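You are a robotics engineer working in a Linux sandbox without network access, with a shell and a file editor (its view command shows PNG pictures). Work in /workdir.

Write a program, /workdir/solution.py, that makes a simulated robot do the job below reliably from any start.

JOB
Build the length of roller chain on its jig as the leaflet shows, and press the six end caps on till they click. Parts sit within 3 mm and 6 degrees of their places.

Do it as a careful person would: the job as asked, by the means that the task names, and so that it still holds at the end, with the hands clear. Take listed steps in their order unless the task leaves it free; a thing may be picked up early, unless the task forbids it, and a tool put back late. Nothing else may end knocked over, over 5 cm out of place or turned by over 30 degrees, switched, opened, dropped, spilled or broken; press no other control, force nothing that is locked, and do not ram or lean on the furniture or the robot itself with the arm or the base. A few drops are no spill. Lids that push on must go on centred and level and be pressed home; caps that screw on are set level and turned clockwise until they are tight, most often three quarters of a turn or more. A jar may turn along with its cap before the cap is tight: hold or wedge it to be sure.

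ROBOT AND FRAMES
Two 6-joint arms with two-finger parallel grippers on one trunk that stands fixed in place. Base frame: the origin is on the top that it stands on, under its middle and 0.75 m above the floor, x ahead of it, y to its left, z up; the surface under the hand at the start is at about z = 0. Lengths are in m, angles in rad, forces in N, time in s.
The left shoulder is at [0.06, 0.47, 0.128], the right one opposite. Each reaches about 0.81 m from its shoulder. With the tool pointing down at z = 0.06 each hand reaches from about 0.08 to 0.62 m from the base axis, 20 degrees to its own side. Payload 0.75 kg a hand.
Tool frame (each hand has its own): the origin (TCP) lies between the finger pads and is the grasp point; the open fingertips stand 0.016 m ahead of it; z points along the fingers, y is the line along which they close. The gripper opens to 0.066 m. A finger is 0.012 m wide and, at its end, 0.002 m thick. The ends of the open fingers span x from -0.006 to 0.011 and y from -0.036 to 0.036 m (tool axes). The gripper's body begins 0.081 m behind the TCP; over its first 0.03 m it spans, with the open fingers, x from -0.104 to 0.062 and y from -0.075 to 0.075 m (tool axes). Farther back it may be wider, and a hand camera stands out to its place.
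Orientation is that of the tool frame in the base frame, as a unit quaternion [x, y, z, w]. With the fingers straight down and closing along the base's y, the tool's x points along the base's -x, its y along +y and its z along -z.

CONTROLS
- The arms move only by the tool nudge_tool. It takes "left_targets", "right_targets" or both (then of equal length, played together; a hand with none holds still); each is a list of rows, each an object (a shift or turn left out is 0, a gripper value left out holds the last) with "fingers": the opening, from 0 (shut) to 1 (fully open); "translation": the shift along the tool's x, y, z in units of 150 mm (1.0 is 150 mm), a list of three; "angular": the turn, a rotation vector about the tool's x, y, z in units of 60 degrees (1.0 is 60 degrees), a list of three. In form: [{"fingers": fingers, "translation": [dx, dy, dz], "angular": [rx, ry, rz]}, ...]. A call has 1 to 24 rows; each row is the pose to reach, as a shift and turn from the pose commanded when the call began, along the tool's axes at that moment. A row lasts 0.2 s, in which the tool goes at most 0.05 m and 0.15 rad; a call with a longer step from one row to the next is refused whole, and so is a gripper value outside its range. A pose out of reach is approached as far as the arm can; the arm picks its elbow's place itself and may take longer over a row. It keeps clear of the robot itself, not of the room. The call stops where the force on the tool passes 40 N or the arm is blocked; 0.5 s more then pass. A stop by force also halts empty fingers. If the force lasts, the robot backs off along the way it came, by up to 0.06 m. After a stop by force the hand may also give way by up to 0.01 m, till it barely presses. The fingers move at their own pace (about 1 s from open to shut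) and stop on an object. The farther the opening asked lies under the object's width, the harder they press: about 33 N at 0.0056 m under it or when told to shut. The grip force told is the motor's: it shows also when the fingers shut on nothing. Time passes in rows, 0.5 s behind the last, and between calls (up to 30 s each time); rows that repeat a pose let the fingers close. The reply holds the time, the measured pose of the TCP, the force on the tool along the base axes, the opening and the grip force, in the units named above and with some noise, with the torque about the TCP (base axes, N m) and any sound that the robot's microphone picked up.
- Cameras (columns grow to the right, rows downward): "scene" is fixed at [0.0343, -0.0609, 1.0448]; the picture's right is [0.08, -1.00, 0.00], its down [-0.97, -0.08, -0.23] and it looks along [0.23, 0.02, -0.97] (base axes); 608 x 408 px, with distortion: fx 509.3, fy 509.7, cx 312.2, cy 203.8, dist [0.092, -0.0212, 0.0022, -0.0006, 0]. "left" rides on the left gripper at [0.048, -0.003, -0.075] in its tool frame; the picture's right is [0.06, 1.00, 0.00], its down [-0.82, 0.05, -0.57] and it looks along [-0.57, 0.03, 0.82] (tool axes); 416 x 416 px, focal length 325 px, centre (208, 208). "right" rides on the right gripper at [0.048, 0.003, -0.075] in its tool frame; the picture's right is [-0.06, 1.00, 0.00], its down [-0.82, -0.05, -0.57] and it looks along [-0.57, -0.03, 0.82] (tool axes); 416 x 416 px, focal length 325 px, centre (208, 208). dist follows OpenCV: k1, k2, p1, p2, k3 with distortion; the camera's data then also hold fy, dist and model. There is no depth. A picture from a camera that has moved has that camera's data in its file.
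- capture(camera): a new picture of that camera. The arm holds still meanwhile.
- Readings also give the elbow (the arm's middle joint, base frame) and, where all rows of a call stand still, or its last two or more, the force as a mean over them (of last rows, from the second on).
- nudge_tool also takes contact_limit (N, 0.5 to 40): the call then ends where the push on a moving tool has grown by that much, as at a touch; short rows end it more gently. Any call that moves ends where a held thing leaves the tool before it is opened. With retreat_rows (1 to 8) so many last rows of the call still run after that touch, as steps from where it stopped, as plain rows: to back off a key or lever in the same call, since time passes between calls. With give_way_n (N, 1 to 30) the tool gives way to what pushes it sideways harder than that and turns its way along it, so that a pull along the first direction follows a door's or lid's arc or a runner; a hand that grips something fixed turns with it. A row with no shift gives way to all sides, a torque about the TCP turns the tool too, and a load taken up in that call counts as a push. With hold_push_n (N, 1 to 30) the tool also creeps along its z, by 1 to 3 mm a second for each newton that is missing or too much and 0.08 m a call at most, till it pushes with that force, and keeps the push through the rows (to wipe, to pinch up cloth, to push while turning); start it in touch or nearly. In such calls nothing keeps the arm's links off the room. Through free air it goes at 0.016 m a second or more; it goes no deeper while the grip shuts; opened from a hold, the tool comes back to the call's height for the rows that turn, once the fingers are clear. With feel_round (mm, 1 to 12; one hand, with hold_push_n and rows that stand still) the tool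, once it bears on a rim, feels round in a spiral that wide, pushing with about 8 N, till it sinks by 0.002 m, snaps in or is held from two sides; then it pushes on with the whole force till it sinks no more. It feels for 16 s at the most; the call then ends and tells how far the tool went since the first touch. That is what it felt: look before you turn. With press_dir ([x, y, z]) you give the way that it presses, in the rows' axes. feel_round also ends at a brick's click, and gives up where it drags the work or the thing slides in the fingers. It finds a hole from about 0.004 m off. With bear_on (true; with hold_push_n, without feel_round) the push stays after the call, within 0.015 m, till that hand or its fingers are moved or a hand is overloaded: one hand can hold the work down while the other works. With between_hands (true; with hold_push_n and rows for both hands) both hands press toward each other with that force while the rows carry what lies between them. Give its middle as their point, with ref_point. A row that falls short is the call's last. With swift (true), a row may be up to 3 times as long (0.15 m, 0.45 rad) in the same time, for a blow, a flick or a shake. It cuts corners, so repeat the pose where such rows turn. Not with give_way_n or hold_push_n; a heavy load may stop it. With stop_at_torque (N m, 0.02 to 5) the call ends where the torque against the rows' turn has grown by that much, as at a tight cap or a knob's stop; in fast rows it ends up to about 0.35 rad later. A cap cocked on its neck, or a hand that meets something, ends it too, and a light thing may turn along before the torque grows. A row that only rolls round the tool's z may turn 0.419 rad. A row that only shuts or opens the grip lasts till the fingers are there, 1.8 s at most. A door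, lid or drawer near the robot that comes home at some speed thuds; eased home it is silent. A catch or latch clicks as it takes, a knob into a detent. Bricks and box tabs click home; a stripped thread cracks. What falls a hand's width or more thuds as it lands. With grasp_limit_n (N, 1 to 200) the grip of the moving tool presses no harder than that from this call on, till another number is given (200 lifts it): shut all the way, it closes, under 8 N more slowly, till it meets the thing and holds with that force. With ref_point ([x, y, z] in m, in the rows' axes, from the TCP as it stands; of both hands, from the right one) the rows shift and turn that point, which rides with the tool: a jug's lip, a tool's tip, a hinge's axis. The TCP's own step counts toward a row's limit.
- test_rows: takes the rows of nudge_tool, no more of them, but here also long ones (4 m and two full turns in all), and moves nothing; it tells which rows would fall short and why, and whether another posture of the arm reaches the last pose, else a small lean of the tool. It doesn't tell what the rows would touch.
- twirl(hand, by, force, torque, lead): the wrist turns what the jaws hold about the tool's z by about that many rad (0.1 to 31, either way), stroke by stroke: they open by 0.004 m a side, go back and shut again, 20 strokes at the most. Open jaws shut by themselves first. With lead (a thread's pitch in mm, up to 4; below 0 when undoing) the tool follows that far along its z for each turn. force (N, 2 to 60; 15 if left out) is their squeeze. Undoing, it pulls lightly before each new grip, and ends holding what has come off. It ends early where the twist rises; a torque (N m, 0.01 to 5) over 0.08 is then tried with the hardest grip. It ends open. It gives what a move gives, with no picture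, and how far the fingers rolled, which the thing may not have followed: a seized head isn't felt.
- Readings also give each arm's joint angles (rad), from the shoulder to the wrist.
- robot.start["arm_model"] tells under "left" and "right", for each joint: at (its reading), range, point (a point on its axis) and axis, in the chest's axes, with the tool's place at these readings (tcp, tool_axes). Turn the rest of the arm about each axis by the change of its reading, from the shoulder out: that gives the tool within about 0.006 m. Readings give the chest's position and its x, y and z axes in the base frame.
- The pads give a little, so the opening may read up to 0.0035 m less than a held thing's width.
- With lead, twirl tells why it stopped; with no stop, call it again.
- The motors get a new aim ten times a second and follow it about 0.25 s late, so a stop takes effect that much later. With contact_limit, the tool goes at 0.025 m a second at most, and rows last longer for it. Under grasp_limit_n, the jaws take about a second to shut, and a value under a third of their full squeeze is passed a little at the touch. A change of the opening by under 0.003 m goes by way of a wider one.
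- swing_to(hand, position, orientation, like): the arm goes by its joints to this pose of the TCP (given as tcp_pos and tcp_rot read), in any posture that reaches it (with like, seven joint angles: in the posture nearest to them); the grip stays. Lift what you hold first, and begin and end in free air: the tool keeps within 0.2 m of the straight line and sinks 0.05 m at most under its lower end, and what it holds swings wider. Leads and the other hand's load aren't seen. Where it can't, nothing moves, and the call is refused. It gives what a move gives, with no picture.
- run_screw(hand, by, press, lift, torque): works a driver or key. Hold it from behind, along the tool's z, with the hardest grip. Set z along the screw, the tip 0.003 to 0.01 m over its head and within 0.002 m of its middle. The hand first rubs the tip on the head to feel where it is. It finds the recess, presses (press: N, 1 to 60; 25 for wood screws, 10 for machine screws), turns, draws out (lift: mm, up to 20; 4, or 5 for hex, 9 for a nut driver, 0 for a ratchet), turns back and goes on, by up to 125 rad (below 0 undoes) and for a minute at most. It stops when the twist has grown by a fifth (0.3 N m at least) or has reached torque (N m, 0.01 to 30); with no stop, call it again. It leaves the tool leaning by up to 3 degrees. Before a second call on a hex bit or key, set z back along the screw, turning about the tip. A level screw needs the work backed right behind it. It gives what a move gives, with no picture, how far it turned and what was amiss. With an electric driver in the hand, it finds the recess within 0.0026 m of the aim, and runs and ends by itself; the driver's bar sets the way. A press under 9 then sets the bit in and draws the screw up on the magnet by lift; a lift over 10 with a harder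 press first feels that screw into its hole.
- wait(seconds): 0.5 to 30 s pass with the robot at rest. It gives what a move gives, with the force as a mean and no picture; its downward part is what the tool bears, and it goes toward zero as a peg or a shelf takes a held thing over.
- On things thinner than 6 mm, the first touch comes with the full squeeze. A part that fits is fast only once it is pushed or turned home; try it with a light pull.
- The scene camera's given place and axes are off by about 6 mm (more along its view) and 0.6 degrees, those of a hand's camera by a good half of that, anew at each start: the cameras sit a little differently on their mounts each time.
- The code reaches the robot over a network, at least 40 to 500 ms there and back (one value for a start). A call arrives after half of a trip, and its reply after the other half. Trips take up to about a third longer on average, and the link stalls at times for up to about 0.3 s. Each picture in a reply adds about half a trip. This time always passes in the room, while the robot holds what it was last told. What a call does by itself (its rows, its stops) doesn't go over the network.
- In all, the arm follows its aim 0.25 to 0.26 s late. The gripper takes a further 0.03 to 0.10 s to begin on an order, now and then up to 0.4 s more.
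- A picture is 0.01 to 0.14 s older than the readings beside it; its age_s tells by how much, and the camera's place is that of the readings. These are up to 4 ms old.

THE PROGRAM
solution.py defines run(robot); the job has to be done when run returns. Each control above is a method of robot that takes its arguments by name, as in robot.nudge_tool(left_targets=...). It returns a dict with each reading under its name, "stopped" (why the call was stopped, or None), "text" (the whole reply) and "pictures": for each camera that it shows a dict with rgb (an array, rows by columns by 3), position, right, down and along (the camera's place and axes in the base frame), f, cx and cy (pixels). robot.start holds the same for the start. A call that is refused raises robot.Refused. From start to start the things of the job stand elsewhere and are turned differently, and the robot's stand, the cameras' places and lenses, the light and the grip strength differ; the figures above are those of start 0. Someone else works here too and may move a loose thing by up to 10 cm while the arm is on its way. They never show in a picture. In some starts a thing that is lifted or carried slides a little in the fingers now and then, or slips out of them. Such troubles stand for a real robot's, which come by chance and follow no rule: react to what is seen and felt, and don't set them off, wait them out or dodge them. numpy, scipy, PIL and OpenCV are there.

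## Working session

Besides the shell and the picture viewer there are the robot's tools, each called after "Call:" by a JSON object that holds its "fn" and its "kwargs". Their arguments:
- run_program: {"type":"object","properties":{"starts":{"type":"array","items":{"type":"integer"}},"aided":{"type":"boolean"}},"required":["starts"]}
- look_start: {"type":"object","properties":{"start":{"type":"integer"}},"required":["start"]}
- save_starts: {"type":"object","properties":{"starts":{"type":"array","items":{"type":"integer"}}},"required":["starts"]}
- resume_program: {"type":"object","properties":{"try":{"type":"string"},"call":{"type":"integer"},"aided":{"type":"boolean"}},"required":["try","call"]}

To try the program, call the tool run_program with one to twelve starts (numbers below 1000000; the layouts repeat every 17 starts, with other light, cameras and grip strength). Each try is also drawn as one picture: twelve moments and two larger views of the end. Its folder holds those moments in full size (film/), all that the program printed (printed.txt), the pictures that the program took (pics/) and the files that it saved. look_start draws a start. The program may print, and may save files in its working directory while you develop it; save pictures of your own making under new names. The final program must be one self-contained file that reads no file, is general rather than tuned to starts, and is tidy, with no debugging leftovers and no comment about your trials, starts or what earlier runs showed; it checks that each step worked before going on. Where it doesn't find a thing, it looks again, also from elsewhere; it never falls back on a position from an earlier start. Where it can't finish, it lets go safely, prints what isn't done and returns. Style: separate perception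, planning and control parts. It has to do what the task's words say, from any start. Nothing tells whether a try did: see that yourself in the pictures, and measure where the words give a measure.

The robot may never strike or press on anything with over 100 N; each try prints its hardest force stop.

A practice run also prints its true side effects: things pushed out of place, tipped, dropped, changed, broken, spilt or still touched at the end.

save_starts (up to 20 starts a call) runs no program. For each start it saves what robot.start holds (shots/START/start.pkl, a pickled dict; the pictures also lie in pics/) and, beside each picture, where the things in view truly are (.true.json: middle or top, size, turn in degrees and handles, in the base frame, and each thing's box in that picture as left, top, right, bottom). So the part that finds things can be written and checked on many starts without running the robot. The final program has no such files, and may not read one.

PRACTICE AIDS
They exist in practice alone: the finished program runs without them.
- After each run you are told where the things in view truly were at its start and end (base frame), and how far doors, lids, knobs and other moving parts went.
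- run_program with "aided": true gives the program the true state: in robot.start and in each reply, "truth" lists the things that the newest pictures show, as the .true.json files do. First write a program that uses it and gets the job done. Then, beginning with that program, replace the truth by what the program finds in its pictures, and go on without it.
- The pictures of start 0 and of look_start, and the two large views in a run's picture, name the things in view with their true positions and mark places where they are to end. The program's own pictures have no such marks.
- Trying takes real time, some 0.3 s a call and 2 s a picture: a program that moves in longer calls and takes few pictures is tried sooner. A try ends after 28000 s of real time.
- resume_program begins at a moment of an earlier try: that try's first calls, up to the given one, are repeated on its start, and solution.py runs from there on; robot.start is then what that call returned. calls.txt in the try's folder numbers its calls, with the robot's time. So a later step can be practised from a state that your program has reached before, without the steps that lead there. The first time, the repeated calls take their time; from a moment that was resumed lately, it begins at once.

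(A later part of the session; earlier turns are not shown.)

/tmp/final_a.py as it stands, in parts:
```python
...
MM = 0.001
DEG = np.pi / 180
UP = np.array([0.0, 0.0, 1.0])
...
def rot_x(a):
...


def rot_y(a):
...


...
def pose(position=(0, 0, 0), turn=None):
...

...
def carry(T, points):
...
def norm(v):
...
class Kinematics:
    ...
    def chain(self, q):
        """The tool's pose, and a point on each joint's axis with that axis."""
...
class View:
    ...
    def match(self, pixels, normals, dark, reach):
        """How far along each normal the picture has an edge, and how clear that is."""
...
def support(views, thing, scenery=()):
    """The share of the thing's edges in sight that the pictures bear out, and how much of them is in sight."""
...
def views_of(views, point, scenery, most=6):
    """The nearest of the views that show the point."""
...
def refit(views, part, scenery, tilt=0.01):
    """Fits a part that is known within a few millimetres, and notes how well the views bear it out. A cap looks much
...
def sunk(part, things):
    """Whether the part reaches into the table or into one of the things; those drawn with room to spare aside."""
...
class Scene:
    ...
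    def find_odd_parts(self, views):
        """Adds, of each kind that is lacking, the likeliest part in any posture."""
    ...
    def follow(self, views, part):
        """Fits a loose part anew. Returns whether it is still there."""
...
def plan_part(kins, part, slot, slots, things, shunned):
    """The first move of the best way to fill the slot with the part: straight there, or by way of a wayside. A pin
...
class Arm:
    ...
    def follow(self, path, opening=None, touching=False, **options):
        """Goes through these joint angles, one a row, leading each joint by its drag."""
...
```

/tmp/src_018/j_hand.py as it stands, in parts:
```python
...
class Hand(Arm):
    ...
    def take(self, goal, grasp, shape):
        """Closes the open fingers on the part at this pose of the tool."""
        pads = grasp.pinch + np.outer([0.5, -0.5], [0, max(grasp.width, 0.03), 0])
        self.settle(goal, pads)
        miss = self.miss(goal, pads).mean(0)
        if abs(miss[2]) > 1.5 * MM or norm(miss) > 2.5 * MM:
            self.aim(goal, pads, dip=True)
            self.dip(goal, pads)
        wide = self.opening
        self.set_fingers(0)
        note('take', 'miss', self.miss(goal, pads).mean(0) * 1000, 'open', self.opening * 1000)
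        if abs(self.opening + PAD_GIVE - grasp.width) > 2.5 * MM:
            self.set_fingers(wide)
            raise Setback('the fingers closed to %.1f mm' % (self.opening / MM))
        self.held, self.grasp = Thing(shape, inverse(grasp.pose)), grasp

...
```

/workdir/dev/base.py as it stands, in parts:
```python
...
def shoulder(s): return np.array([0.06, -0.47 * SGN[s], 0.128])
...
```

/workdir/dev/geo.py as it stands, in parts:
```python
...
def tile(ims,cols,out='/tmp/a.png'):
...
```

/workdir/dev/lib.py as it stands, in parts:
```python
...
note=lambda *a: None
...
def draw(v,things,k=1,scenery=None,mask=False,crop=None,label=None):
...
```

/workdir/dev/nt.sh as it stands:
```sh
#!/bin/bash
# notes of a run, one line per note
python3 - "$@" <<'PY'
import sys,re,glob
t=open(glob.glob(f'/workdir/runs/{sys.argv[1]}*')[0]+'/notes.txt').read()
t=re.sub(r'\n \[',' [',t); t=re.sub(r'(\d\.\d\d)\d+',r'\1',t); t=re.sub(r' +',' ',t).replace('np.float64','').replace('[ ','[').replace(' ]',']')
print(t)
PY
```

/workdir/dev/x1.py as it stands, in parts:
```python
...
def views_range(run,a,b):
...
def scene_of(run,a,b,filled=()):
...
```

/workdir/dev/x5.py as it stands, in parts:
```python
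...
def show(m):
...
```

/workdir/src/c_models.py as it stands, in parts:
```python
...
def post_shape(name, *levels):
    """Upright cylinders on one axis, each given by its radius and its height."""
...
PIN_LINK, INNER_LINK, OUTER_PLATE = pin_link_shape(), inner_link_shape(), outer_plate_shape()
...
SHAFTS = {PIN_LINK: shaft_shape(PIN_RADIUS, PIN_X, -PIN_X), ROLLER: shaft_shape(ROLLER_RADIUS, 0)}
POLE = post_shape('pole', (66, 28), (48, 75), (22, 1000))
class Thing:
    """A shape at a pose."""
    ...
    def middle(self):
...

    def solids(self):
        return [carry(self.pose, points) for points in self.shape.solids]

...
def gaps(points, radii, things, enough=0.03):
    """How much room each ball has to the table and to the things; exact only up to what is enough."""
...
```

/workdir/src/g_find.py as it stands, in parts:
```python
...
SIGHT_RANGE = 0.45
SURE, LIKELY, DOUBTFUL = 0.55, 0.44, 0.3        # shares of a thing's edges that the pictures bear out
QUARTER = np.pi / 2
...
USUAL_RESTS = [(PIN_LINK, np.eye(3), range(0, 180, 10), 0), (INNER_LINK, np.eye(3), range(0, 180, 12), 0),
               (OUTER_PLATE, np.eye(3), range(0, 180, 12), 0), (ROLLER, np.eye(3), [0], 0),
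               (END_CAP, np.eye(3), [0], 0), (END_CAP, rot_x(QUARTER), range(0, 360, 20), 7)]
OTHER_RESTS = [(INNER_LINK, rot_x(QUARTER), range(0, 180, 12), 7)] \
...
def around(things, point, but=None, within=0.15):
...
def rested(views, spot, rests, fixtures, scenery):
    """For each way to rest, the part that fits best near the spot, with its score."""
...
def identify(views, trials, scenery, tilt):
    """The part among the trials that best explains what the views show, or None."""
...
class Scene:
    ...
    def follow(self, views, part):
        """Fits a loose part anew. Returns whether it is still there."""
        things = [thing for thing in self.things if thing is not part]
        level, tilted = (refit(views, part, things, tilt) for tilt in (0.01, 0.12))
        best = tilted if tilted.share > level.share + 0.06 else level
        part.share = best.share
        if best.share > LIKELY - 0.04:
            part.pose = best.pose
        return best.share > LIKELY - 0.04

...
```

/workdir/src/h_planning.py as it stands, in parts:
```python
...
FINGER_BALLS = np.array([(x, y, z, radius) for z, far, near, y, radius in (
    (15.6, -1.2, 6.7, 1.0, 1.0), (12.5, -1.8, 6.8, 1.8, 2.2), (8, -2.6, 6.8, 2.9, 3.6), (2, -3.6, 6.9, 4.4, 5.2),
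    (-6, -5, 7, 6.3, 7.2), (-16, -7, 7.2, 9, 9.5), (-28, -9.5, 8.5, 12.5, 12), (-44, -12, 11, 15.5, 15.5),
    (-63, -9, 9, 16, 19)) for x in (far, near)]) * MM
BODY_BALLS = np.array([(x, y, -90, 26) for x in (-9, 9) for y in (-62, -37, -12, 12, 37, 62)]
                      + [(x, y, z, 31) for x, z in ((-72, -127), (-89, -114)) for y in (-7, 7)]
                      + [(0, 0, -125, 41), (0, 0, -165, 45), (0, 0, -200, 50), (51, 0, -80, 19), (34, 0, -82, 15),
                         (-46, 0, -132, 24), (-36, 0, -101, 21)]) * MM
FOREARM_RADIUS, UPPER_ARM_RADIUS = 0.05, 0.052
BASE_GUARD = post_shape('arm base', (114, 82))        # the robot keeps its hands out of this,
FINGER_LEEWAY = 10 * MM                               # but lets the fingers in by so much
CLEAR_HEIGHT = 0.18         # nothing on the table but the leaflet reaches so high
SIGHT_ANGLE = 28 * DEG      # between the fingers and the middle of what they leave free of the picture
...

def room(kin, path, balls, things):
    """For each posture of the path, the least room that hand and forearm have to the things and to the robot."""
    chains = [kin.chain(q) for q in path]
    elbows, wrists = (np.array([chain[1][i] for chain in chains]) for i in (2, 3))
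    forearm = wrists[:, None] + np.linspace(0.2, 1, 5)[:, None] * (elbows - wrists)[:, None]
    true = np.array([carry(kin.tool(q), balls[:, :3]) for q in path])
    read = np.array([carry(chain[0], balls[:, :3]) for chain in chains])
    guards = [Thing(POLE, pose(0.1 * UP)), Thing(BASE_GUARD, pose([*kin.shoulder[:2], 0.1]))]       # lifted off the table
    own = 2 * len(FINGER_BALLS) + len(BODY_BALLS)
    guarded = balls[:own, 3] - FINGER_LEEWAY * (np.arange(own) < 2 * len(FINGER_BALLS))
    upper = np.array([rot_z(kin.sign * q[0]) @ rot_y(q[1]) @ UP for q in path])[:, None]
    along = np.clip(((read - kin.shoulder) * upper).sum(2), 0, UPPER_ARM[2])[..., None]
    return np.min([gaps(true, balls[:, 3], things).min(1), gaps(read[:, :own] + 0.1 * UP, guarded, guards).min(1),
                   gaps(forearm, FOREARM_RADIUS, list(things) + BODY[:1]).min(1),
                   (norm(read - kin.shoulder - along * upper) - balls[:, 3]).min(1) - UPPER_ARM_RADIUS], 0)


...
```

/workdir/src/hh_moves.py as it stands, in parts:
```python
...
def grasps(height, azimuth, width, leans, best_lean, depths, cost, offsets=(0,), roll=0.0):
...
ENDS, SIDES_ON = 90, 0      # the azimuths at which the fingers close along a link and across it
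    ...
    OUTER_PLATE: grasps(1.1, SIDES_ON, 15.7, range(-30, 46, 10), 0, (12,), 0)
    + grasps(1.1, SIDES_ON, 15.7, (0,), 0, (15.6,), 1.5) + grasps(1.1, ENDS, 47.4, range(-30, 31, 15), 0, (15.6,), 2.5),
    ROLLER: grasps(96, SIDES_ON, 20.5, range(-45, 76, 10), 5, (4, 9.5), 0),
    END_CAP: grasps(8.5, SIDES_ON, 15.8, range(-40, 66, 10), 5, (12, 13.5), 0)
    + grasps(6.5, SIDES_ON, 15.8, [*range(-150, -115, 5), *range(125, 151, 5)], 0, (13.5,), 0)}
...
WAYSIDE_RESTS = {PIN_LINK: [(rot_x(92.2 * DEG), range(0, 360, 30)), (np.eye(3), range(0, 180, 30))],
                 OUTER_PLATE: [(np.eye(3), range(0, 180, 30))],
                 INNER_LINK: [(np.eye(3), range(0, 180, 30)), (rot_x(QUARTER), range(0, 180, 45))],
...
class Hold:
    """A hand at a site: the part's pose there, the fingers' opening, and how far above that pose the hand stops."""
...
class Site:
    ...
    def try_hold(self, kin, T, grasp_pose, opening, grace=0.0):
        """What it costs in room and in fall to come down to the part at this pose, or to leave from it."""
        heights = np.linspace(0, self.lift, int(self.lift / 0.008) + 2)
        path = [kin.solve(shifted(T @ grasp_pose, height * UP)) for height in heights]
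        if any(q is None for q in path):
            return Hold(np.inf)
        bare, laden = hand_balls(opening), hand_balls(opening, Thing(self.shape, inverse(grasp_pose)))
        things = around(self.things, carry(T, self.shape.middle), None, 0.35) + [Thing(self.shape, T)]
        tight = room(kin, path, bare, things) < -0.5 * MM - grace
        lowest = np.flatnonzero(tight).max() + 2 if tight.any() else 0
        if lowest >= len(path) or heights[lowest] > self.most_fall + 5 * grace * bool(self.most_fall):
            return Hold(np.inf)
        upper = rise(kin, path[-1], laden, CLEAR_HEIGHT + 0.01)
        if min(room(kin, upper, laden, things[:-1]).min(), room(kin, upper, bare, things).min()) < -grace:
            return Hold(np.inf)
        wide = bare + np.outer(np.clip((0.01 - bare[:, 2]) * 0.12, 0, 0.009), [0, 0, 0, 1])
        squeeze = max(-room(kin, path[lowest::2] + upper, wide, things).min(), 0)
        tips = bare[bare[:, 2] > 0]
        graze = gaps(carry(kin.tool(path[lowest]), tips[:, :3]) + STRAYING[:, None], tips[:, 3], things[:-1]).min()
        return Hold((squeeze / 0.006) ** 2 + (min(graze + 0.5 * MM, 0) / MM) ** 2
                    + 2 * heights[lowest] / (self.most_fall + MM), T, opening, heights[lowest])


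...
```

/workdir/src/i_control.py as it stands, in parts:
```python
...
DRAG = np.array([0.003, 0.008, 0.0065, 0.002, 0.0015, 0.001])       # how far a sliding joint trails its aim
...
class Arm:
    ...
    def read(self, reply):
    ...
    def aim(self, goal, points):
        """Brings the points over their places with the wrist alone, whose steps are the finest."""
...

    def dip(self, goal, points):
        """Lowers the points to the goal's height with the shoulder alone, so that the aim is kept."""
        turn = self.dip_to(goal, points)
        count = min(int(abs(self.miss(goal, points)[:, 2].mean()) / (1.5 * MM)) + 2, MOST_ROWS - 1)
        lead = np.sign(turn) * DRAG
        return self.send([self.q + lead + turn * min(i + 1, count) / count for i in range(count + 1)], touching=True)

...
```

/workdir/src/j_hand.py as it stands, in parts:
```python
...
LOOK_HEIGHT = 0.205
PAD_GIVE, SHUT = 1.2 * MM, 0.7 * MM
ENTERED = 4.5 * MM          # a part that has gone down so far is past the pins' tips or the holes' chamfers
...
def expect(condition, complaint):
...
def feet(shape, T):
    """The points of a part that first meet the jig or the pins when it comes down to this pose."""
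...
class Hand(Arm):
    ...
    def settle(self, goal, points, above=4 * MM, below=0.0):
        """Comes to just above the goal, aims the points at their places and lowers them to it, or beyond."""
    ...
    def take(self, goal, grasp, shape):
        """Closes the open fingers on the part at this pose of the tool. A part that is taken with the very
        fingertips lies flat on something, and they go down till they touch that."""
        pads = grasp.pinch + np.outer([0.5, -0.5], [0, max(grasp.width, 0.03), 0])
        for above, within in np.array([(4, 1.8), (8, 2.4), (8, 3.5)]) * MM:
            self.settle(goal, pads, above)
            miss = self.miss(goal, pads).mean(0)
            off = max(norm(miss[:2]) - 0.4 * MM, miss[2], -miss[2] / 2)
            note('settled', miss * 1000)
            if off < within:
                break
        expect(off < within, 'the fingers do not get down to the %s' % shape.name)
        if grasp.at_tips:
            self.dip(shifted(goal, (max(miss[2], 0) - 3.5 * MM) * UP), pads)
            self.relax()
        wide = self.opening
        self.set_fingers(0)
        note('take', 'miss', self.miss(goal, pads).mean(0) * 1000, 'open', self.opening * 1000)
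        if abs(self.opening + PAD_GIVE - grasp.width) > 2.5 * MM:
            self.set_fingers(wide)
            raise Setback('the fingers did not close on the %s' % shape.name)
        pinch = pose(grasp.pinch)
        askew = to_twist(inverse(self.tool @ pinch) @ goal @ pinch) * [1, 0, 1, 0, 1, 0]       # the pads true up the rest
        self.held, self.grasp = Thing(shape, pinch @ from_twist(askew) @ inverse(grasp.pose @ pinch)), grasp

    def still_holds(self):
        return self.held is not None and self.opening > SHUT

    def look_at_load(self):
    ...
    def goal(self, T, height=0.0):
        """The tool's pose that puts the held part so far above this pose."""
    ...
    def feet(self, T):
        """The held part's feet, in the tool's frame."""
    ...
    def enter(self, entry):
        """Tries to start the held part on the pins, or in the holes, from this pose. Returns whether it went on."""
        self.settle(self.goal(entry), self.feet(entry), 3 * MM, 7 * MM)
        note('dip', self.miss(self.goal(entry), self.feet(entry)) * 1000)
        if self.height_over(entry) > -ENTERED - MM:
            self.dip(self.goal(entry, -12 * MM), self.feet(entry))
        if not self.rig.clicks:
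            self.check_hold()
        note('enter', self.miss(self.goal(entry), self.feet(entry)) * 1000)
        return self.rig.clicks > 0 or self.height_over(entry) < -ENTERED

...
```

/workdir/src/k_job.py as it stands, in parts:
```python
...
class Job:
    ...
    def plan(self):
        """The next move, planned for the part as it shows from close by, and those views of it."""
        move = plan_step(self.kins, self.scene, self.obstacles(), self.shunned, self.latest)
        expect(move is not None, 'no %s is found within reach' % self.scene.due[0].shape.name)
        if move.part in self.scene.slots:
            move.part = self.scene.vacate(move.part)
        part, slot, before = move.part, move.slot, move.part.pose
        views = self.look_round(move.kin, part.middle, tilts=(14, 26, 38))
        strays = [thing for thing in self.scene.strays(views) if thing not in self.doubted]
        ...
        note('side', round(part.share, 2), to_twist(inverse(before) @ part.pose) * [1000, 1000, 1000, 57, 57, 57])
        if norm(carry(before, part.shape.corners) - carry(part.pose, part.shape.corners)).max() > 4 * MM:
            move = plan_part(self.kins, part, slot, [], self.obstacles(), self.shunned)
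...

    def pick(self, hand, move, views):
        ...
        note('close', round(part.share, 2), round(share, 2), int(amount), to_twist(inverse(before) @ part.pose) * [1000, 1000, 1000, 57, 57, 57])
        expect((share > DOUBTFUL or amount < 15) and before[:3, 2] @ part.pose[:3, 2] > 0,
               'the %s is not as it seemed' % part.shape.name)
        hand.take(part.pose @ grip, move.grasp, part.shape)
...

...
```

```bash
cd /workdir; git init -q 2>/dev/null; cp -r src /tmp/src_025; python - <<'EOF'
import re
def sub(f,a,b):
    s=open(f).read(); assert s.count(a)==1,(f,a,s.count(a)); open(f,'w').write(s.replace(a,b))
# dip with urge
sub('src/i_control.py','''    def dip(self, goal, points):
        """Lowers the points to the goal's height with the shoulder alone, so that the aim is kept."""''','''    def dip(self, goal, points, urge=1.0):
        """Lowers the points to the goal's height with the shoulder alone, so that the aim is kept. An arm that is
        stretched far sticks more, and needs more urge."""''')
sub('src/i_control.py','lead = np.sign(turn) * DRAG\n','lead = np.sign(turn) * DRAG * urge\n')
s=open('src/j_hand.py').read()
a=s.index("        for above, within in np.array([(4, 1.8)"); b=s.index("        if grasp.at_tips:")
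s=s[:a]+'''        self.settle(goal, pads)
        miss, urge = self.miss(goal, pads).mean(0), 1.0
        for _ in range(4):
            note('settled', miss * 1000)
            if not (1.5 * MM < abs(miss[2]) < 6 * MM or norm(miss[:2]) > 2.2 * MM):
                break
            self.aim(goal, pads)
            self.dip(goal, pads, urge)
            before, miss = miss, self.miss(goal, pads).mean(0)
            urge = urge + 0.6 if miss[2] * before[2] > 0.6 * before[2] ** 2 else 1.0
        expect(norm(np.r_[miss[:2], max(miss[2], 0)]) < 3.5 * MM, 'the fingers do not get down to the %s' % shape.name)
'''+s[b:]
s=s.replace("self.dip(self.goal(entry, -12 * MM), self.feet(entry))","self.dip(self.goal(entry, -12 * MM), self.feet(entry), 1.3)")
s=s.replace("PAD_GIVE, SHUT = 1.2 * MM, 0.7 * MM","PAD_GIVE, SHUT = 1.2 * MM, 0.4 * MM")
open('src/j_hand.py','w').write(s)
EOF
rm -rf .git
python - <<'EOF'
import pickle,glob,re
import numpy as np
# opening when shut on nothing / on parts
import subprocess
for r in sorted(glob.glob('/workdir/runs/025_*')):
    t=open(r+'/notes.txt').read()
    o=np.array([float(x) for x in re.findall(r'take miss .*? open ([\d.\-e]+)',t)])
    print(r[-3:],np.round(np.unique(np.round(o,1)),1))
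EOF
cat dev/x1.py dev/x5.py dev/lib.py
```

```text
171 [10.7 15.1 36.  36.2 46.1]
174 [14.9 19.3 19.5 19.6 19.8 35.8 36.  36.2 46. ]
175 [14.5 14.8 15.1 19.7 20.  36. ]
177 [14.8 15.1 19.4 19.7 20.  36.  46.1]
179 [14.3 36.  45.8]
180 [14.6 14.8 15.  15.1 19.4 19.6 19.7 35.9 36.  46.1]
181 [14.6 14.8 15.  19.6 19.8 19.9 35.7 35.9 46. ]
182 [14.3 14.7 15.  19.6 19.9 36.  46.2]
183 [14.6 14.8 15.  19.8 19.9 35.7 35.9 36.  46. ]
184 [14.7 15.  19.2 19.5 19.8 35.7 36.  45.9]
185 [14.4 14.8 15.2 19.2 19.6 20.  35.9 45.9]
186 [14.5 14.8 15.1 19.7 20.  36.  36.2 46.4]
"""Builds the scene offline from a range of a run's views and dumps it."""
from lib import *
from z3 import run_errors
SH={s.name:s for s in (PIN_LINK,INNER_LINK,OUTER_PLATE,ROLLER,END_CAP,PLATE_TRAY,ROLLER_TRAY,LEAFLET)}
def views_range(run,a,b):
    err,J=run_errors(run); L=read_log(run,False); st=L[0][2]; kins={s:Kinematics(s) for s in SIDES}; out=[]; last=st
    for s,k in kins.items():
        k.given_mount=inverse(k.read_pose(read_q(k,st)))@cam_pose(st['pictures'][s]); k.errors=err[s]
    for i,(n,kw,r) in enumerate(L):
        if n=='capture' and a<=i<=b:
            s=kw['camera']; k=kins[s]; p=r['pictures'][s]; p['rgb']=cv2.imdecode(np.frombuffer(p['rgb'],np.uint8),cv2.IMREAD_COLOR); T=cam_pose(p)@inverse(k.given_mount)
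            v=View(p,k,k.refine(read_q(k,last),T[:3,3],T[:3,:3],0.0001),last[s+'_opening']); v.truth=r.get('truth'); v.n=i; v.raw=p['rgb']; out.append(v)
        elif 'left_tcp_pos' in r: last=r
    return list(kins.values()),out,J
def scene_of(run,a,b,filled=()):
    kins,V,J=views_range(run,a,b); sc=Scene(Thing(JIG,J)); f=f'/tmp/sc_{run}_{a}_{b}.pkl'
    for i in filled: sc.slots[i].filled=True
    if os.path.exists(f):
        F,Lo=pickle.load(open(f,'rb')); sc.trays=[Thing(SH[n],T) for n,T in F if n!='leaflet']; sc.leaflet=[Thing(SH[n],T) for n,T in F if n=='leaflet'][0]; sc.loose=[Thing(SH[n],T) for n,T in Lo]
    else:
        sc.find_fixtures(V); sc.find_parts(V)
        pickle.dump(([(t.shape.name,t.pose) for t in sc.trays+[sc.leaflet]],[(t.shape.name,t.pose) for t in sc.loose]),open(f,'wb'))
    return kins,V,sc
if __name__=='__main__':
    t=time.time(); kins,V,sc=scene_of(sys.argv[1],int(sys.argv[2]),int(sys.argv[3]),map(int,sys.argv[4:]))
    print([sum(p.shape is s[0] for p in sc.loose) for s in STEPS],time.time()-t); print(np.array(sc.spots(V)[:10])*1000)
import sys; sys.path.insert(0,'/workdir/dev')
from w1 import *
from x1 import scene_of
np.set_printoptions(precision=1)
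def show(m):
    if m.kin is None: print('NONE'); return
    a,b=m.start.hold(m.kin,m.grasp),m.end.hold(m.kin,m.grasp); ta,tb=a.pose@m.grasp.pose,b.pose@m.grasp.pose
    print('%-13s %-5s cost %.1f (g%.1f a%.1f b%.1f) from %s to %s lean %.0f/%.0f w %.0f open %.0f d %.0f short %.0f at %s'%(m.slot.name,m.kin.side,m.cost,m.grasp.cost,a.cost,b.cost,np.round(m.part.middle*1000),'slot' if m.end.slot else np.round(m.end.pose[:3,3]*1000),np.arccos(-ta[2,2])/DEG,np.arccos(-tb[2,2])/DEG,m.grasp.width*1000,a.opening*1000,m.grasp.pinch[2]*1000,b.short*1000,carry(m.grasp.pose,m.grasp.pinch)*1000))
if __name__=='__main__':
  kins,sc,Q=load_state('019_start119',591)
  p=[t for t in sc.loose if t.shape is INNER_LINK and t.middle[1]>0][0]
  for dy in (0,0.0015,0.003):
    q=Thing(p.shape,shifted(p.pose,[0,dy,0])); t=time.time(); show(plan_part(kins,q,sc.due[0],sc.slots,[t for t in sc.things if t is not p],[])); print(time.time()-t)
  kins,V,sc=scene_of('019_start127',192,260,(1,))
  for i in range(2): sc.find_odd_parts(V); print([(t.shape.name,t.middle*1000,round(t.share,2),round(np.arccos(t.pose[2,2])/DEG)) for t in sc.loose if t.share])
  for p in sc.loose:
    if p.middle[1]>0.45: t=time.time(); show(plan_part(kins,p,[s for s in sc.slots if s.shape is p.shape][0],sc.slots,sc.things,[])); print(time.time()-t)
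"""Loads the sources into this namespace, plus helpers for logs."""
import sys, glob, pickle, time, os
sys.path.insert(0,'/workdir/dev')
for _f in sorted(glob.glob('/workdir/src/*.py')): exec(compile(open(_f).read(),_f,'exec'))
from geo import tile
note=lambda *a: None
np.set_printoptions(suppress=True,linewidth=200,precision=2)
CAL10 = dict(left=[2.9,-0.5,-1.3,1.4,0.5,0.7, -0.8,1.4,5.4,10.7,7.5,-3.5, 5.3,1.3,2.3,2.5,-5.5,0.1],
           right=[-2.7,1.3,0,0.5,-1.6,0.5, 10.6,-12.5,-2.5,-49.7,25.4,16.5, 2.3,1.9,1.2,-4.4,13.0,0.9])
def cam_pose(p):
    return pose(p['position'],Rotation.from_matrix(np.array([p['right'],p['down'],p['along']]).T).as_matrix())
def read_q(kin,r):
    s=kin.side
    return kin.refine(np.delete(r[s+'_joint angles'],2),np.array(r[s+'_tcp_pos']),Rotation.from_quat(r[s+'_tcp_rot']).as_matrix(),0.001)
def old_views(run,kins=None):
    L=pickle.load(open(f'/workdir/runs/{run}/log.pkl','rb'))
    if kins is None:
        kins={s:Kinematics(s) for s in SIDES}
        st=L[0][2] if 'left' in L[0][2].get('pictures',{}) else pickle.load(open('/workdir/shots/%s/start.pkl'%run.split('start')[1],'rb'))
        for s,k in kins.items(): k.given_mount=inverse(k.read_pose(read_q(k,st)))@cam_pose(st['pictures'][s])
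    out=[]; last=L[0][2]
    for i,(n,kw,r) in enumerate(L):
        if n=='capture':
            s=kw['camera']
            if s=='scene': continue
            k=kins[s]; p=r['pictures'][s]; T=cam_pose(p)@inverse(k.given_mount)
            v=View(p,k,k.refine(read_q(k,last),T[:3,3],T[:3,:3],0.0001),last[s+'_opening']); v.truth=r.get('truth'); v.n=i; v.opening=last[s+'_opening']; v.raw=p['rgb']; out.append(v)
        elif 'left_tcp_pos' in r: last=r
    return kins,out
def draw(v,things,k=1,scenery=None,mask=False,crop=None,label=None):
    im=cv2.resize(getattr(v,'raw',v.rgb),None,fx=k,fy=k,interpolation=cv2.INTER_CUBIC)
    if mask:
        m=cv2.resize(v.free,None,fx=k,fy=k,interpolation=cv2.INTER_NEAREST); im[cv2.morphologyEx(m,cv2.MORPH_GRADIENT,np.ones((2,2),np.uint8))>0]=(255,0,0)
    for t in things:
        for u in v.project(carry(t.pose,v.edges(t,things if scenery is None else scenery)[0])): cv2.circle(im,tuple(np.round(((u+0.5)*k-0.5)*16).astype(int)),8 if k<2 else 14,(0,255,0),-1,cv2.LINE_AA,4)
    if crop is not None:
        c=np.clip((v.project(np.array(crop[0]))*k).astype(int),crop[1]//2,416*k-crop[1]//2); h=crop[1]//2
        im=im[c[1]-h:c[1]+h,c[0]-h:c[0]+h]
    im=np.ascontiguousarray(im[::-1,::-1])
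    cv2.putText(im,str(getattr(v,'n','')) if label is None else label,(3,14),0,0.5,(255,0,0),1)
    return im
def read_log(run,decode=True):
    d=run if os.path.isdir(run) else glob.glob(f'/workdir/runs/{run}*')[0]
    f=open(d+'/log.pkl','rb'); L=[]
    while True:
        try: n,kw,r=pickle.load(f)
        except Exception: return L
        if decode:
            for p in r['pictures'].values(): p['rgb']=cv2.imdecode(np.frombuffer(p['rgb'],np.uint8),cv2.IMREAD_COLOR)
        L.append((n,kw,r))
def log_views(run,errors=None):
    L=read_log(run); st=L[0][2]; kins={s:Kinematics(s) for s in SIDES}; out=[]; last=st; truth={}
    for s,k in kins.items():
        k.given_mount=inverse(k.read_pose(read_q(k,st)))@cam_pose(st['pictures'][s])
        if errors is not None: k.errors=errors[s]
    for i,(n,kw,r) in enumerate(L):
        for t in r.get('truth') or []: truth[(t['name'],round(t['centre'][0]*100),round(t['centre'][1]*100))]=t
        if n=='capture' and kw['camera']!='scene':
            s=kw['camera']; k=kins[s]; p=r['pictures'][s]; T=cam_pose(p)@inverse(k.given_mount)
            v=View(p,k,k.refine(read_q(k,last),T[:3,3],T[:3,:3],0.0001),last[s+'_opening']); v.truth=r.get('truth'); v.n=i; v.raw=p['rgb']; out.append(v)
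        elif 'left_tcp_pos' in r: last=r
    return kins,out,list(truth.values())
def top(a): return np.ascontiguousarray(a[::-1,::-1])
def survey(n):
    d=glob.glob(f'/workdir/runs/01[56]_start{n}')[0]
    err,J=pickle.load(open(d+'/cal.pkl','rb'))
    kins,V,truth=log_views(d,err)
    return kins,V,truth,Thing(JIG,J)
def survey2(n):
    d=glob.glob(f'/workdir/runs/01[56]_start{n}')[0]
    err,P=pickle.load(open(f'/tmp/cal2_{n}.pkl','rb'))
    kins,V,truth=log_views(d,err)
    return kins,V,truth,[Thing(s,T) for s,T in zip((JIG,PLATE_TRAY,ROLLER_TRAY,LEAFLET),P)]
```

```bash
cd /workdir; cat > /tmp/sub.py <<'EOF'
def sub(f,a,b):
    f='/workdir/src/'+f; s=open(f).read(); assert s.count(a)==1,(f,a,s.count(a)); open(f,'w').write(s.replace(a,b))
EOF
python - <<'EOF'
exec(open('/tmp/sub.py').read())
sub('j_hand.py',"PAD_GIVE, SHUT = 1.2 * MM, 0.4 * MM","PAD_GIVE, SHUT = 1.2 * MM, 0.7 * MM")
sub('j_hand.py','''        return self.held is not None and self.opening > SHUT
''','''        """Whether the fingers' opening allows that they hold the part; of a very thin one it tells nothing."""
        return self.held is not None and (self.opening > SHUT or self.grasp.width < 4 * MM)
''')
sub('h_planning.py','''BASE_GUARD = post_shape('arm base', (114, 82))        # the robot keeps its hands out of this,
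FINGER_LEEWAY = 10 * MM                               # but lets the fingers in by so much
''','''BASE_GUARD = post_shape('arm base', (103, 85))        # the robot keeps its fingers out of this,
GUARD_DOUBT = 10 * MM                                 # and in some postures up to so far from it
BODY_LEEWAY = 7 * MM                                  # by which the balls of the hand's body may reach into it
''')
sub('h_planning.py','''def room(kin, path, balls, things):''','''def guard_room(kin, tools, balls):
    """For each of these read poses of the tool, the room that the hand has to what the robot keeps it out of."""
    guards = [Thing(POLE, pose(0.1 * UP)), Thing(BASE_GUARD, pose([*kin.shoulder[:2], 0.1]))]       # lifted off the table
    own = balls[:2 * len(FINGER_BALLS) + len(BODY_BALLS)]
    radii = own[:, 3] - BODY_LEEWAY * (np.arange(len(own)) >= 2 * len(FINGER_BALLS))
    return gaps(np.array([carry(T, own[:, :3]) for T in tools]) + 0.1 * UP, radii, guards).min(1)


def room(kin, path, balls, things):''')
sub('h_planning.py','''    guards = [Thing(POLE, pose(0.1 * UP)), Thing(BASE_GUARD, pose([*kin.shoulder[:2], 0.1]))]       # lifted off the table
    own = 2 * len(FINGER_BALLS) + len(BODY_BALLS)
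    guarded = balls[:own, 3] - FINGER_LEEWAY * (np.arange(own) < 2 * len(FINGER_BALLS))
''','')
sub('h_planning.py','''gaps(read[:, :own] + 0.1 * UP, guarded, guards).min(1),''','''guard_room(kin, [chain[0] for chain in chains], balls),''')
sub('hh_moves.py','''        return Hold((squeeze / 0.006) ** 2 + (min(graze + 0.5 * MM, 0) / MM) ** 2
''','''        doubt = max(1 - guard_room(kin, map(kin.read_pose, path[lowest::2]), bare).min() / GUARD_DOUBT, 0)
        return Hold((squeeze / 0.006) ** 2 + (min(graze + 0.5 * MM, 0) / MM) ** 2 + 8 * doubt ** 2
''')
sub('hh_moves.py','''    + grasps(1.1, SIDES_ON, 15.7, (0,), 0, (15.6,), 1.5) + grasps(1.1, ENDS, 47.4, range(-30, 31, 15), 0, (15.6,), 2.5),
''','''    + grasps(1.1, SIDES_ON, 15.7, (0,), 0, (15.6,), 1.5) + grasps(1.1, ENDS, 47.4, range(-30, 31, 15), 0, (15.6,), 2.5)
    + grasps(1.1, ENDS, 47.4, (-60, -45, 45, 60), 0, (12.5,), 1) + grasps(1.1, SIDES_ON, 2.2, (0, 15), 0, (18,), 2, (0,), QUARTER),
''')
sub('hh_moves.py','''OUTER_PLATE: [(np.eye(3), range(0, 180, 30))],''','''OUTER_PLATE: [(np.eye(3), range(0, 180, 30)), (rot_x(QUARTER), range(0, 180, 45))],''')
sub('g_find.py','''OTHER_RESTS = [(INNER_LINK, rot_x(QUARTER), range(0, 180, 12), 7)] \\
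    + [(shape, turn, range(0, 360, 15), 0) for shape in (INNER_LINK, OUTER_PLATE)
       for turn in (rot_y(20 * DEG), rot_x(22 * DEG))]
''','''OTHER_RESTS = [(shape, turn, range(0, 360, 15), shape.middle[2] / MM) for shape in (INNER_LINK, OUTER_PLATE)
               for turn in [rot_y(lean * DEG) for lean in (20, 40)] + [rot_x(lean * DEG) for lean in (22, 45, 67, 90)]]
''')
sub('g_find.py','''        """Fits a loose part anew. Returns whether it is still there."""''','''        """Fits a loose part anew, in other postures too if it fits poorly. Returns whether it is still there."""''')
sub('g_find.py','''        part.share = best.share
        if best.share > LIKELY''','''        if best.share < CERTAIN and part.shape not in SHAFTS:
            rests, near = [rest for rest in USUAL_RESTS + OTHER_RESTS if rest[0] is part.shape], around(things, part.middle)
            other = identify(views, rested(views, part.middle, rests, self.fixtures, near), near, 0.12)
            best = other if other is not None and other.share > max(best.share + 0.08, SURE) else best
        part.share = best.share
        if best.share > LIKELY''')
sub('g_find.py','SURE, LIKELY, DOUBTFUL = 0.55, 0.44, 0.3        #','CERTAIN, SURE, LIKELY, DOUBTFUL = 0.68, 0.55, 0.44, 0.3     #')
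sub('k_job.py','''        expect((share > DOUBTFUL or amount < 15) and before[:3, 2] @ part.pose[:3, 2] > 0,
               'the %s is not as it seemed' % part.shape.name)''','''        expect((share > DOUBTFUL or amount < 15) and part.strayed(before) < 7 * MM, 'the %s is not as it seemed' % part.shape.name)''')
sub('k_job.py','''        if norm(carry(before, part.shape.corners) - carry(part.pose, part.shape.corners)).max() > 4 * MM:''','''        if part.strayed(before) > 4 * MM:''')
sub('c_models.py','''    def solids(self):''','''    def strayed(self, T):
        """How far the thing's corners lie, at the most, from where that pose has them."""
        return norm(carry(T, self.shape.corners) - carry(self.pose, self.shape.corners)).max()

    def solids(self):''')
EOF
for r in runs/02[45]_*; do dev/nt.sh $(basename $r) | grep -E " side | close "; done > /tmp/sc.txt; python - <<'EOF'
import re,numpy as np
S=[];C=[]
for l in open('/tmp/sc.txt'):
    m=re.match(r'#\d+ (side|close) ([\d.]+) .*?\[(.*)\]',l)
    if not m: continue
    v=np.array(m.group(3).split(),float); (S if m.group(1)=='side' else C).append(np.r_[float(m.group(2)),np.linalg.norm(v[:3]),np.linalg.norm(v[3:5]),abs(v[5])])
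np.set_printoptions(suppress=True,precision=2)
for A in (S,C): print(len(A)); print(np.percentile(np.array(A),[0,1,5,25,50,75,95,99,100],axis=0).T)
EOF
```

```text
517
[[ 0.43  0.52  0.62  0.74  0.84  0.87  0.9   0.91  0.93]
 [ 0.    0.1   0.14  0.32  0.49  0.68  1.38  3.21  5.86]
 [ 0.    0.    0.    0.1   0.1   0.2   0.36  1.66 18.84]
 [ 0.    0.    0.    0.1   0.2   0.6   4.72  6.82  9.9 ]]
512
[[ 0.38  0.53  0.63  0.74  0.82  0.86  0.89  0.91  0.92]
 [ 0.    0.    0.1   0.17  0.32  0.54  1.    1.56  2.73]
 [ 0.    0.    0.    0.1   0.1   0.22  0.5   0.79 16.41]
 [ 0.    0.    0.    0.    0.1   0.7   4.3   6.1   7.2 ]]
```

```bash
cd /workdir/dev; dev=1; ./nt.sh 025_start171 | sed -n '/^#807/,/^#1149/p' | cut -c1-200; cat w1.py | head -30
```

```text
#807 SETBACK injected drop
#890 seat outer plate 2 0.15 0.18 8.0
#890 found [0, 0, 1, 6, 6] 2
#926 found [0, 0, 2, 6, 6] 2
#931 side 0.55 [-0.7 0.2 0.4 -0. 0. -0.3]
#931 MOVE outer plate 2 left 7.3 [224.7 160.9 18.5] [140. -20. 0.] w 15.7 lean 0 at [0. 0. 1.1] deep 15.6
#936 close 0.55 0.53 39 [0. -0.6 0.7 -0. 0.1 0.6]
#941 settled [0.8 0.3 0.8]
#944 take miss [-3.1 0.3 -2.9] open 10.7
#945 SETBACK the fingers did not close on the outer plate
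#1017 found [0, 0, 2, 6, 6] 2
#1022 side 0.57 [-2.9 0.6 -0.5 0. -0. 1.6]
#1022 MOVE outer plate 2 left 7.3 [226.8 156.6 17.1] [140. -20. 0.] w 15.7 lean 0 at [0. 0. 1.1] deep 15.6
#1025 close 0.38 0.16 38 [0. 0. 0. 0. 0. 0.]
#1025 SETBACK the outer plate is not as it seemed
#1099 found [0, 0, 2, 6, 6] 2
#1103 side 0.68 [-0.3 0.3 -0.2 -0. 0.1 0.1]
#1103 MOVE outer plate 3 right 1.6 [223. 88.5 24.7] slot w 15.7 lean 20 at [0. 0. 1.1] deep 12.0
#1106 close 0.71 0.77 58 [0.3 -0.2 -0.1 -0. -0.3 -0.]
#1111 settled [-0. 0.9 2.1]
#1118 settled [0.3 -0.1 1.7]
#1119 take miss [0.2 -0. 1.6] open 15.10
#1124 in hand 0.73 [1.6 0.1 1.2 0.1 0.1 0.2]
#1127 dip [[1. 0.7 -6.5] [0.9 0.7 -6.]]
#1128 in hand 0.59 [1.7 0. 0.9 0.1 0.2 0.4]
#1128 enter [[0.4 1.3 -6.] [0.2 1.3 -5.4]]
#1133 slid 67.23 [-0.6 0.1 1.5]
#1141 seat outer plate 3 0.51 0.51 0.5
#1146 side 0.61 [2.8 -0.6 1.8 -4.8 -4.7 3.7]
#1146 MOVE outer plate 2 left 9.9 [228.1 160.1 19.4] [140. -20. 0.] w 15.7 lean 0 at [0. 0. 1.1] deep 15.6
#1149 close 0.46 0.22 36 [-0.4 -0.1 -0.1 0.1 -0.1 0.8]
from lib import *
SH={s.name:s for s in (PIN_LINK,INNER_LINK,OUTER_PLATE,ROLLER,END_CAP,PLATE_TRAY,ROLLER_TRAY,LEAFLET)}
def load_scene(n):
    ks,J,F,Lo=pickle.load(open(f'/tmp/scene_{n}.pkl','rb'))
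    kins=[Kinematics(s) for s in SIDES]
    for k in kins: k.errors,k.given_mount=ks[k.side]
    sc=Scene(Thing(JIG,J)); sc.trays=[Thing(SH[a],T) for a,T in F if a!='leaflet']; sc.leaflet=[Thing(SH[a],T) for a,T in F if a=='leaflet'][0]
    sc.loose=[Thing(SH[a],T) for a,T in Lo]
    return kins,sc
if __name__=='__main__':
  for n in map(int,sys.argv[1:]):
    kins,sc=load_scene(n); print('==',n,n%17,sc.jig.pose[:2,3]); T0=time.time()
    latest=None
    for shape,*_ in STEPS:
        for s in sc.slots: s.filled|=[x[0] for x in STEPS].index(s.shape)<[x[0] for x in STEPS].index(shape)
        for tries in range(20):
            slots=[s for s in sc.slots if s.shape is shape and not s.filled]
            if not slots or not any(p.shape is shape for p in sc.loose): break
            t0=time.time(); m=plan_step(kins,sc,sc.things,[],latest)
            if m is None: print(shape.name,'NO PLAN %.1fs'%(time.time()-t0),[np.round(p.middle*1000) for p in sc.loose if p.shape is shape],[s.name for s in slots]); break
            if m.part in sc.slots: print("SHIFT",m.part.name); m.part=sc.vacate(m.part)
            a,b=m.start.hold(m.kin,m.grasp),m.end.hold(m.kin,m.grasp)
            ta,tb=a.pose@m.grasp.pose,b.pose@m.grasp.pose
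            if m.cost>float(os.environ.get('C',0)) or time.time()-t0>3: print('%-13s %-5s cost %.1f (g%.1f a%.1f b%.1f) from %s to %s lean %.0f/%.0f w %.0f d %.0f short %.0f  %.1fs'%(m.slot.name,m.kin.side,m.cost,m.grasp.cost,a.cost,b.cost,np.round(m.part.middle*1000),'slot' if m.end.slot else np.round(m.end.pose[:3,3]*1000),np.arccos(-ta[2,2])/DEG,np.arccos(-tb[2,2])/DEG,m.grasp.width*1000,m.grasp.pinch[2]*1000,b.short*1000,time.time()-t0))
            if m.end.slot: sc.loose.remove(m.part); m.slot.filled=True; latest=None
            else: m.part.pose=b.pose; latest=(m.part,m.slot)
    print('%.0fs'%(time.time()-T0))
def load_state(run,upto):
    ks,J,F,Lo,fl,Q=pickle.load(open(f'/tmp/state_{run}_{upto}.pkl','rb'))
    kins=[Kinematics(s) for s in SIDES]
```

```bash
cd /workdir/dev; cat > b1.py <<'EOF'
from x5 import *
from x1 import views_range
fl=(0,1,2,3,4,5)
for a,b,c,d in ((808,890,927,936),(946,1017,1018,1025)):
    kins,V,sc=scene_of('025_start171',a,b,fl)
    for i in range(1): t=time.time(); sc.find_odd_parts(V); print('odd',time.time()-t)
    P=[p for p in sc.loose if p.shape is OUTER_PLATE]
    print([(p.middle*1000,round(p.share,2),round(np.arccos(abs(p.pose[2,2]))/DEG)) for p in P])
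    _,W,_=views_range('025_start171',c,d)
    p=min(P,key=lambda p:norm(p.middle-[0.222,0.16,0.023]))
    if norm(p.middle-[0.222,0.16,0.023])>0.02: p=Thing(OUTER_PLATE,pose([0.225,0.161,0.018],P[0].pose[:3,:3])); sc.loose.append(p)
    t=time.time(); ok=sc.follow(W[:2],p); print(ok,p.middle*1000,round(p.share,2),round(np.arccos(abs(p.pose[2,2]))/DEG),time.time()-t)
    t=time.time(); show(plan_part(kins,p,sc.slots[6],[],sc.things,[])); print(time.time()-t)
    t=time.time(); ok=sc.follow(W,p); print(ok,p.middle*1000,round(p.share,2),round(np.arccos(abs(p.pose[2,2]))/DEG),time.time()-t, support(W[-1:],p,sc.things))
    print([ (np.round(t['centre'],4)) for t in W[-1].truth if t['name']=='outer plate'])
    globals().setdefault('ims',[]).extend(draw(v,[p],3,sc.things,crop=(p.middle,330)) for v in W[:3])
tile(ims,3)
EOF
python b1.py
```

```text
odd 9.678166151046753
[(array([221.2,  89.3,  24.9]), np.float64(0.77), 0), (array([226.6, 161.4,  21.7]), np.float64(0.84), 50)]
True [226.6 161.6  22.3] 0.73 50 0.1125640869140625
outer plate 2 left  cost 10.5 (g2.5 a2.3 b0.0) from [227. 162.  22.] to [140. -20.   0.] lean 50/0 w 47 open 65 d 16 short 0 at [0.  0.  1.1]
8.046114683151245
True [227.  161.4  22.8] 0.69 50 0.09493708610534668 (np.float64(0.7226278996413578), np.float64(60.0))
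[array([ 0.3, -0. ,  0. ]), array([0.2, 0.2, 0. ]), array([0.2, 0.1, 0. ])]
odd 2.8133392333984375e-05
[(array([223.4,  88.6,  24.7]), np.float64(0.73), 0), (array([227.3, 159.4,  17.5]), np.float64(0.67), 0)]
True [226.8 156.6  17.1] 0.57 0 0.9382383823394775
outer plate 2 left  cost 7.3 (g1.5 a0.0 b0.0) from [227. 157.  17.] to [140. -20.   0.] lean 0/0 w 16 open 34 d 16 short 0 at [0.  0.  1.1]
4.181058883666992
False [226.8 156.6  17.1] 0.38 0 1.2902746200561523 (np.float64(0.16350415343059196), np.float64(38.0))
[array([ 0.3, -0. ,  0. ]), array([0.2, 0.2, 0. ]), array([0.2, 0.1, 0. ])]
```

View /tmp/a.png

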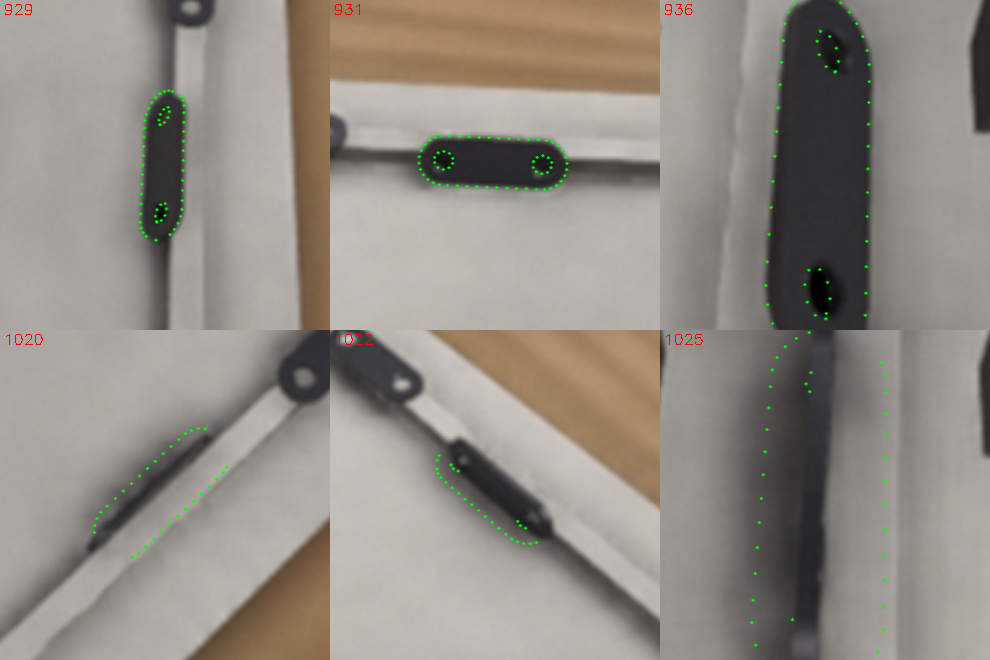

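```bash
cd /workdir/dev; cat > b2.py <<'EOF'
from x5 import *
from x1 import views_range
fl=(0,1,2,3,4,5)
kins,V,sc=scene_of('025_start171',946,1017,fl)
_,W,_=views_range('025_start171',1018,1025)
p=min(sc.loose,key=lambda p:norm(p.middle-[0.222,0.16,0.023]))
things=[t for t in sc.things if t is not p]; near=around(things,p.middle)
rests=[r for r in USUAL_RESTS+OTHER_RESTS if r[0] is p.shape]
ims=[]
for views in (W[:2],W,views_of(V,p.middle,things)):
    print(len(views))
    for score,t in rested(views,p.middle,rests,sc.fixtures,near):
        f=refit(views,t,near,0.12); print(round(score,2),t.middle*1000,round(np.arccos(abs(t.pose[2,2]))/DEG),'->',f.middle*1000,round(np.arccos(abs(f.pose[2,2]))/DEG),round(f.share,2),round(f.evidence),sunk(f,near))
    for score,t in rested(views,p.middle,rests[-1:],sc.fixtures,near):
        f=refit(views,t,near,0.12); print(' E',round(score,2),t.middle*1000,round(np.arccos(abs(t.pose[2,2]))/DEG),'->',f.middle*1000,round(np.arccos(abs(f.pose[2,2]))/DEG),round(f.share,2),round(f.evidence),sunk(f,near))
        if views is W and len(ims)<3: ims+=[draw(v,[f],3,sc.things,crop=(p.middle,330)) for v in W[:3]]
tile(ims,3)
EOF
python b2.py; sed -n '/^def search/,/^class Chart/p;/^def support/,/^def /p' ../src/e_vision.py | head -80
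```

```text
2
0.57 [231.3 157.4  22.3] 45 -> [230.8 160.   23.6] 52 0.46 21 False
0.55 [229.3 157.4  20. ] 22 -> [228.9 158.3  20. ] 22 0.46 10 False
0.53 [229.3 159.4  23.7] 67 -> [228.4 160.   21.8] 74 0.69 26 False
0.49 [227.3 161.4  23.9] 90 -> [227.3 160.5  23.3] 87 0.65 22 False
 E 0.49 [227.3 161.4  23.9] 90 -> [227.3 160.5  23.3] 87 0.65 22 False
 E 0.4 [233.3 165.4  31.9] 90 -> [232.1 167.   31.5] 87 0.49 24 False
3
0.5 [231.3 157.4  22.3] 45 -> [230.7 158.5  23.3] 54 0.41 21 False
0.48 [227.3 165.4  23.9] 90 -> [226.2 164.6  23.6] 79 0.5 19 False
0.47 [229.3 159.4  23.7] 67 -> [229.8 158.8  22.5] 64 0.44 24 False
0.46 [229.3 157.4  20. ] 22 -> [228.6 157.8  20. ] 20 0.37 6 False
 E 0.48 [227.3 165.4  23.9] 90 -> [226.2 164.6  23.6] 79 0.5 19 False
 E 0.42 [227.3 147.4  31.9] 90 -> [227.3 144.5  29.7] 87 0.42 17 False
0
def support(views, thing, scenery=()):
    """The share of the thing's edges in sight that the pictures bear out, and how much of them is in sight."""
    total = count = 0.0
    for view in views:
        points, normals, dark, weights = view.edges(thing, scenery)
        total += weights @ view.agreement(view.project(carry(thing.pose, points)), normals, 0.5)
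        count += weights.sum()
    return total / max(count, 1.0), count


def search(views, shape, poses, shifts, blur, scenery=()):
def search(views, shape, poses, shifts, blur, scenery=()):
    """Tries each pose with each shift. Returns for each pose its best score and the thing so shifted, best first."""
    found = []
    for T in poses:
        thing, totals, count = Thing(shape, T), np.zeros(len(shifts)), 5.0
        for view in views:
            points, normals, _, weights = view.edges(thing, scenery)
            pixels = view.project(carry(T, points) + shifts[:, None])
            totals += view.agreement(pixels, normals, blur) @ weights
            count += weights.sum()
        thing.pose, thing.evidence = shifted(T, shifts[totals.argmax()]), totals.max() - 0.2 * count
        found.append((totals.max() / count, thing))
    return sorted(found, key=lambda entry: -entry[0])
numpy/_core/fromnumeric.py:3860: RuntimeWarning: Mean of empty slice.
  return _methods._mean(a, axis=axis, dtype=dtype,
numpy/_core/_methods.py:144: RuntimeWarning: invalid value encountered in scalar divide
  ret = ret.dtype.type(ret / rcount)
```

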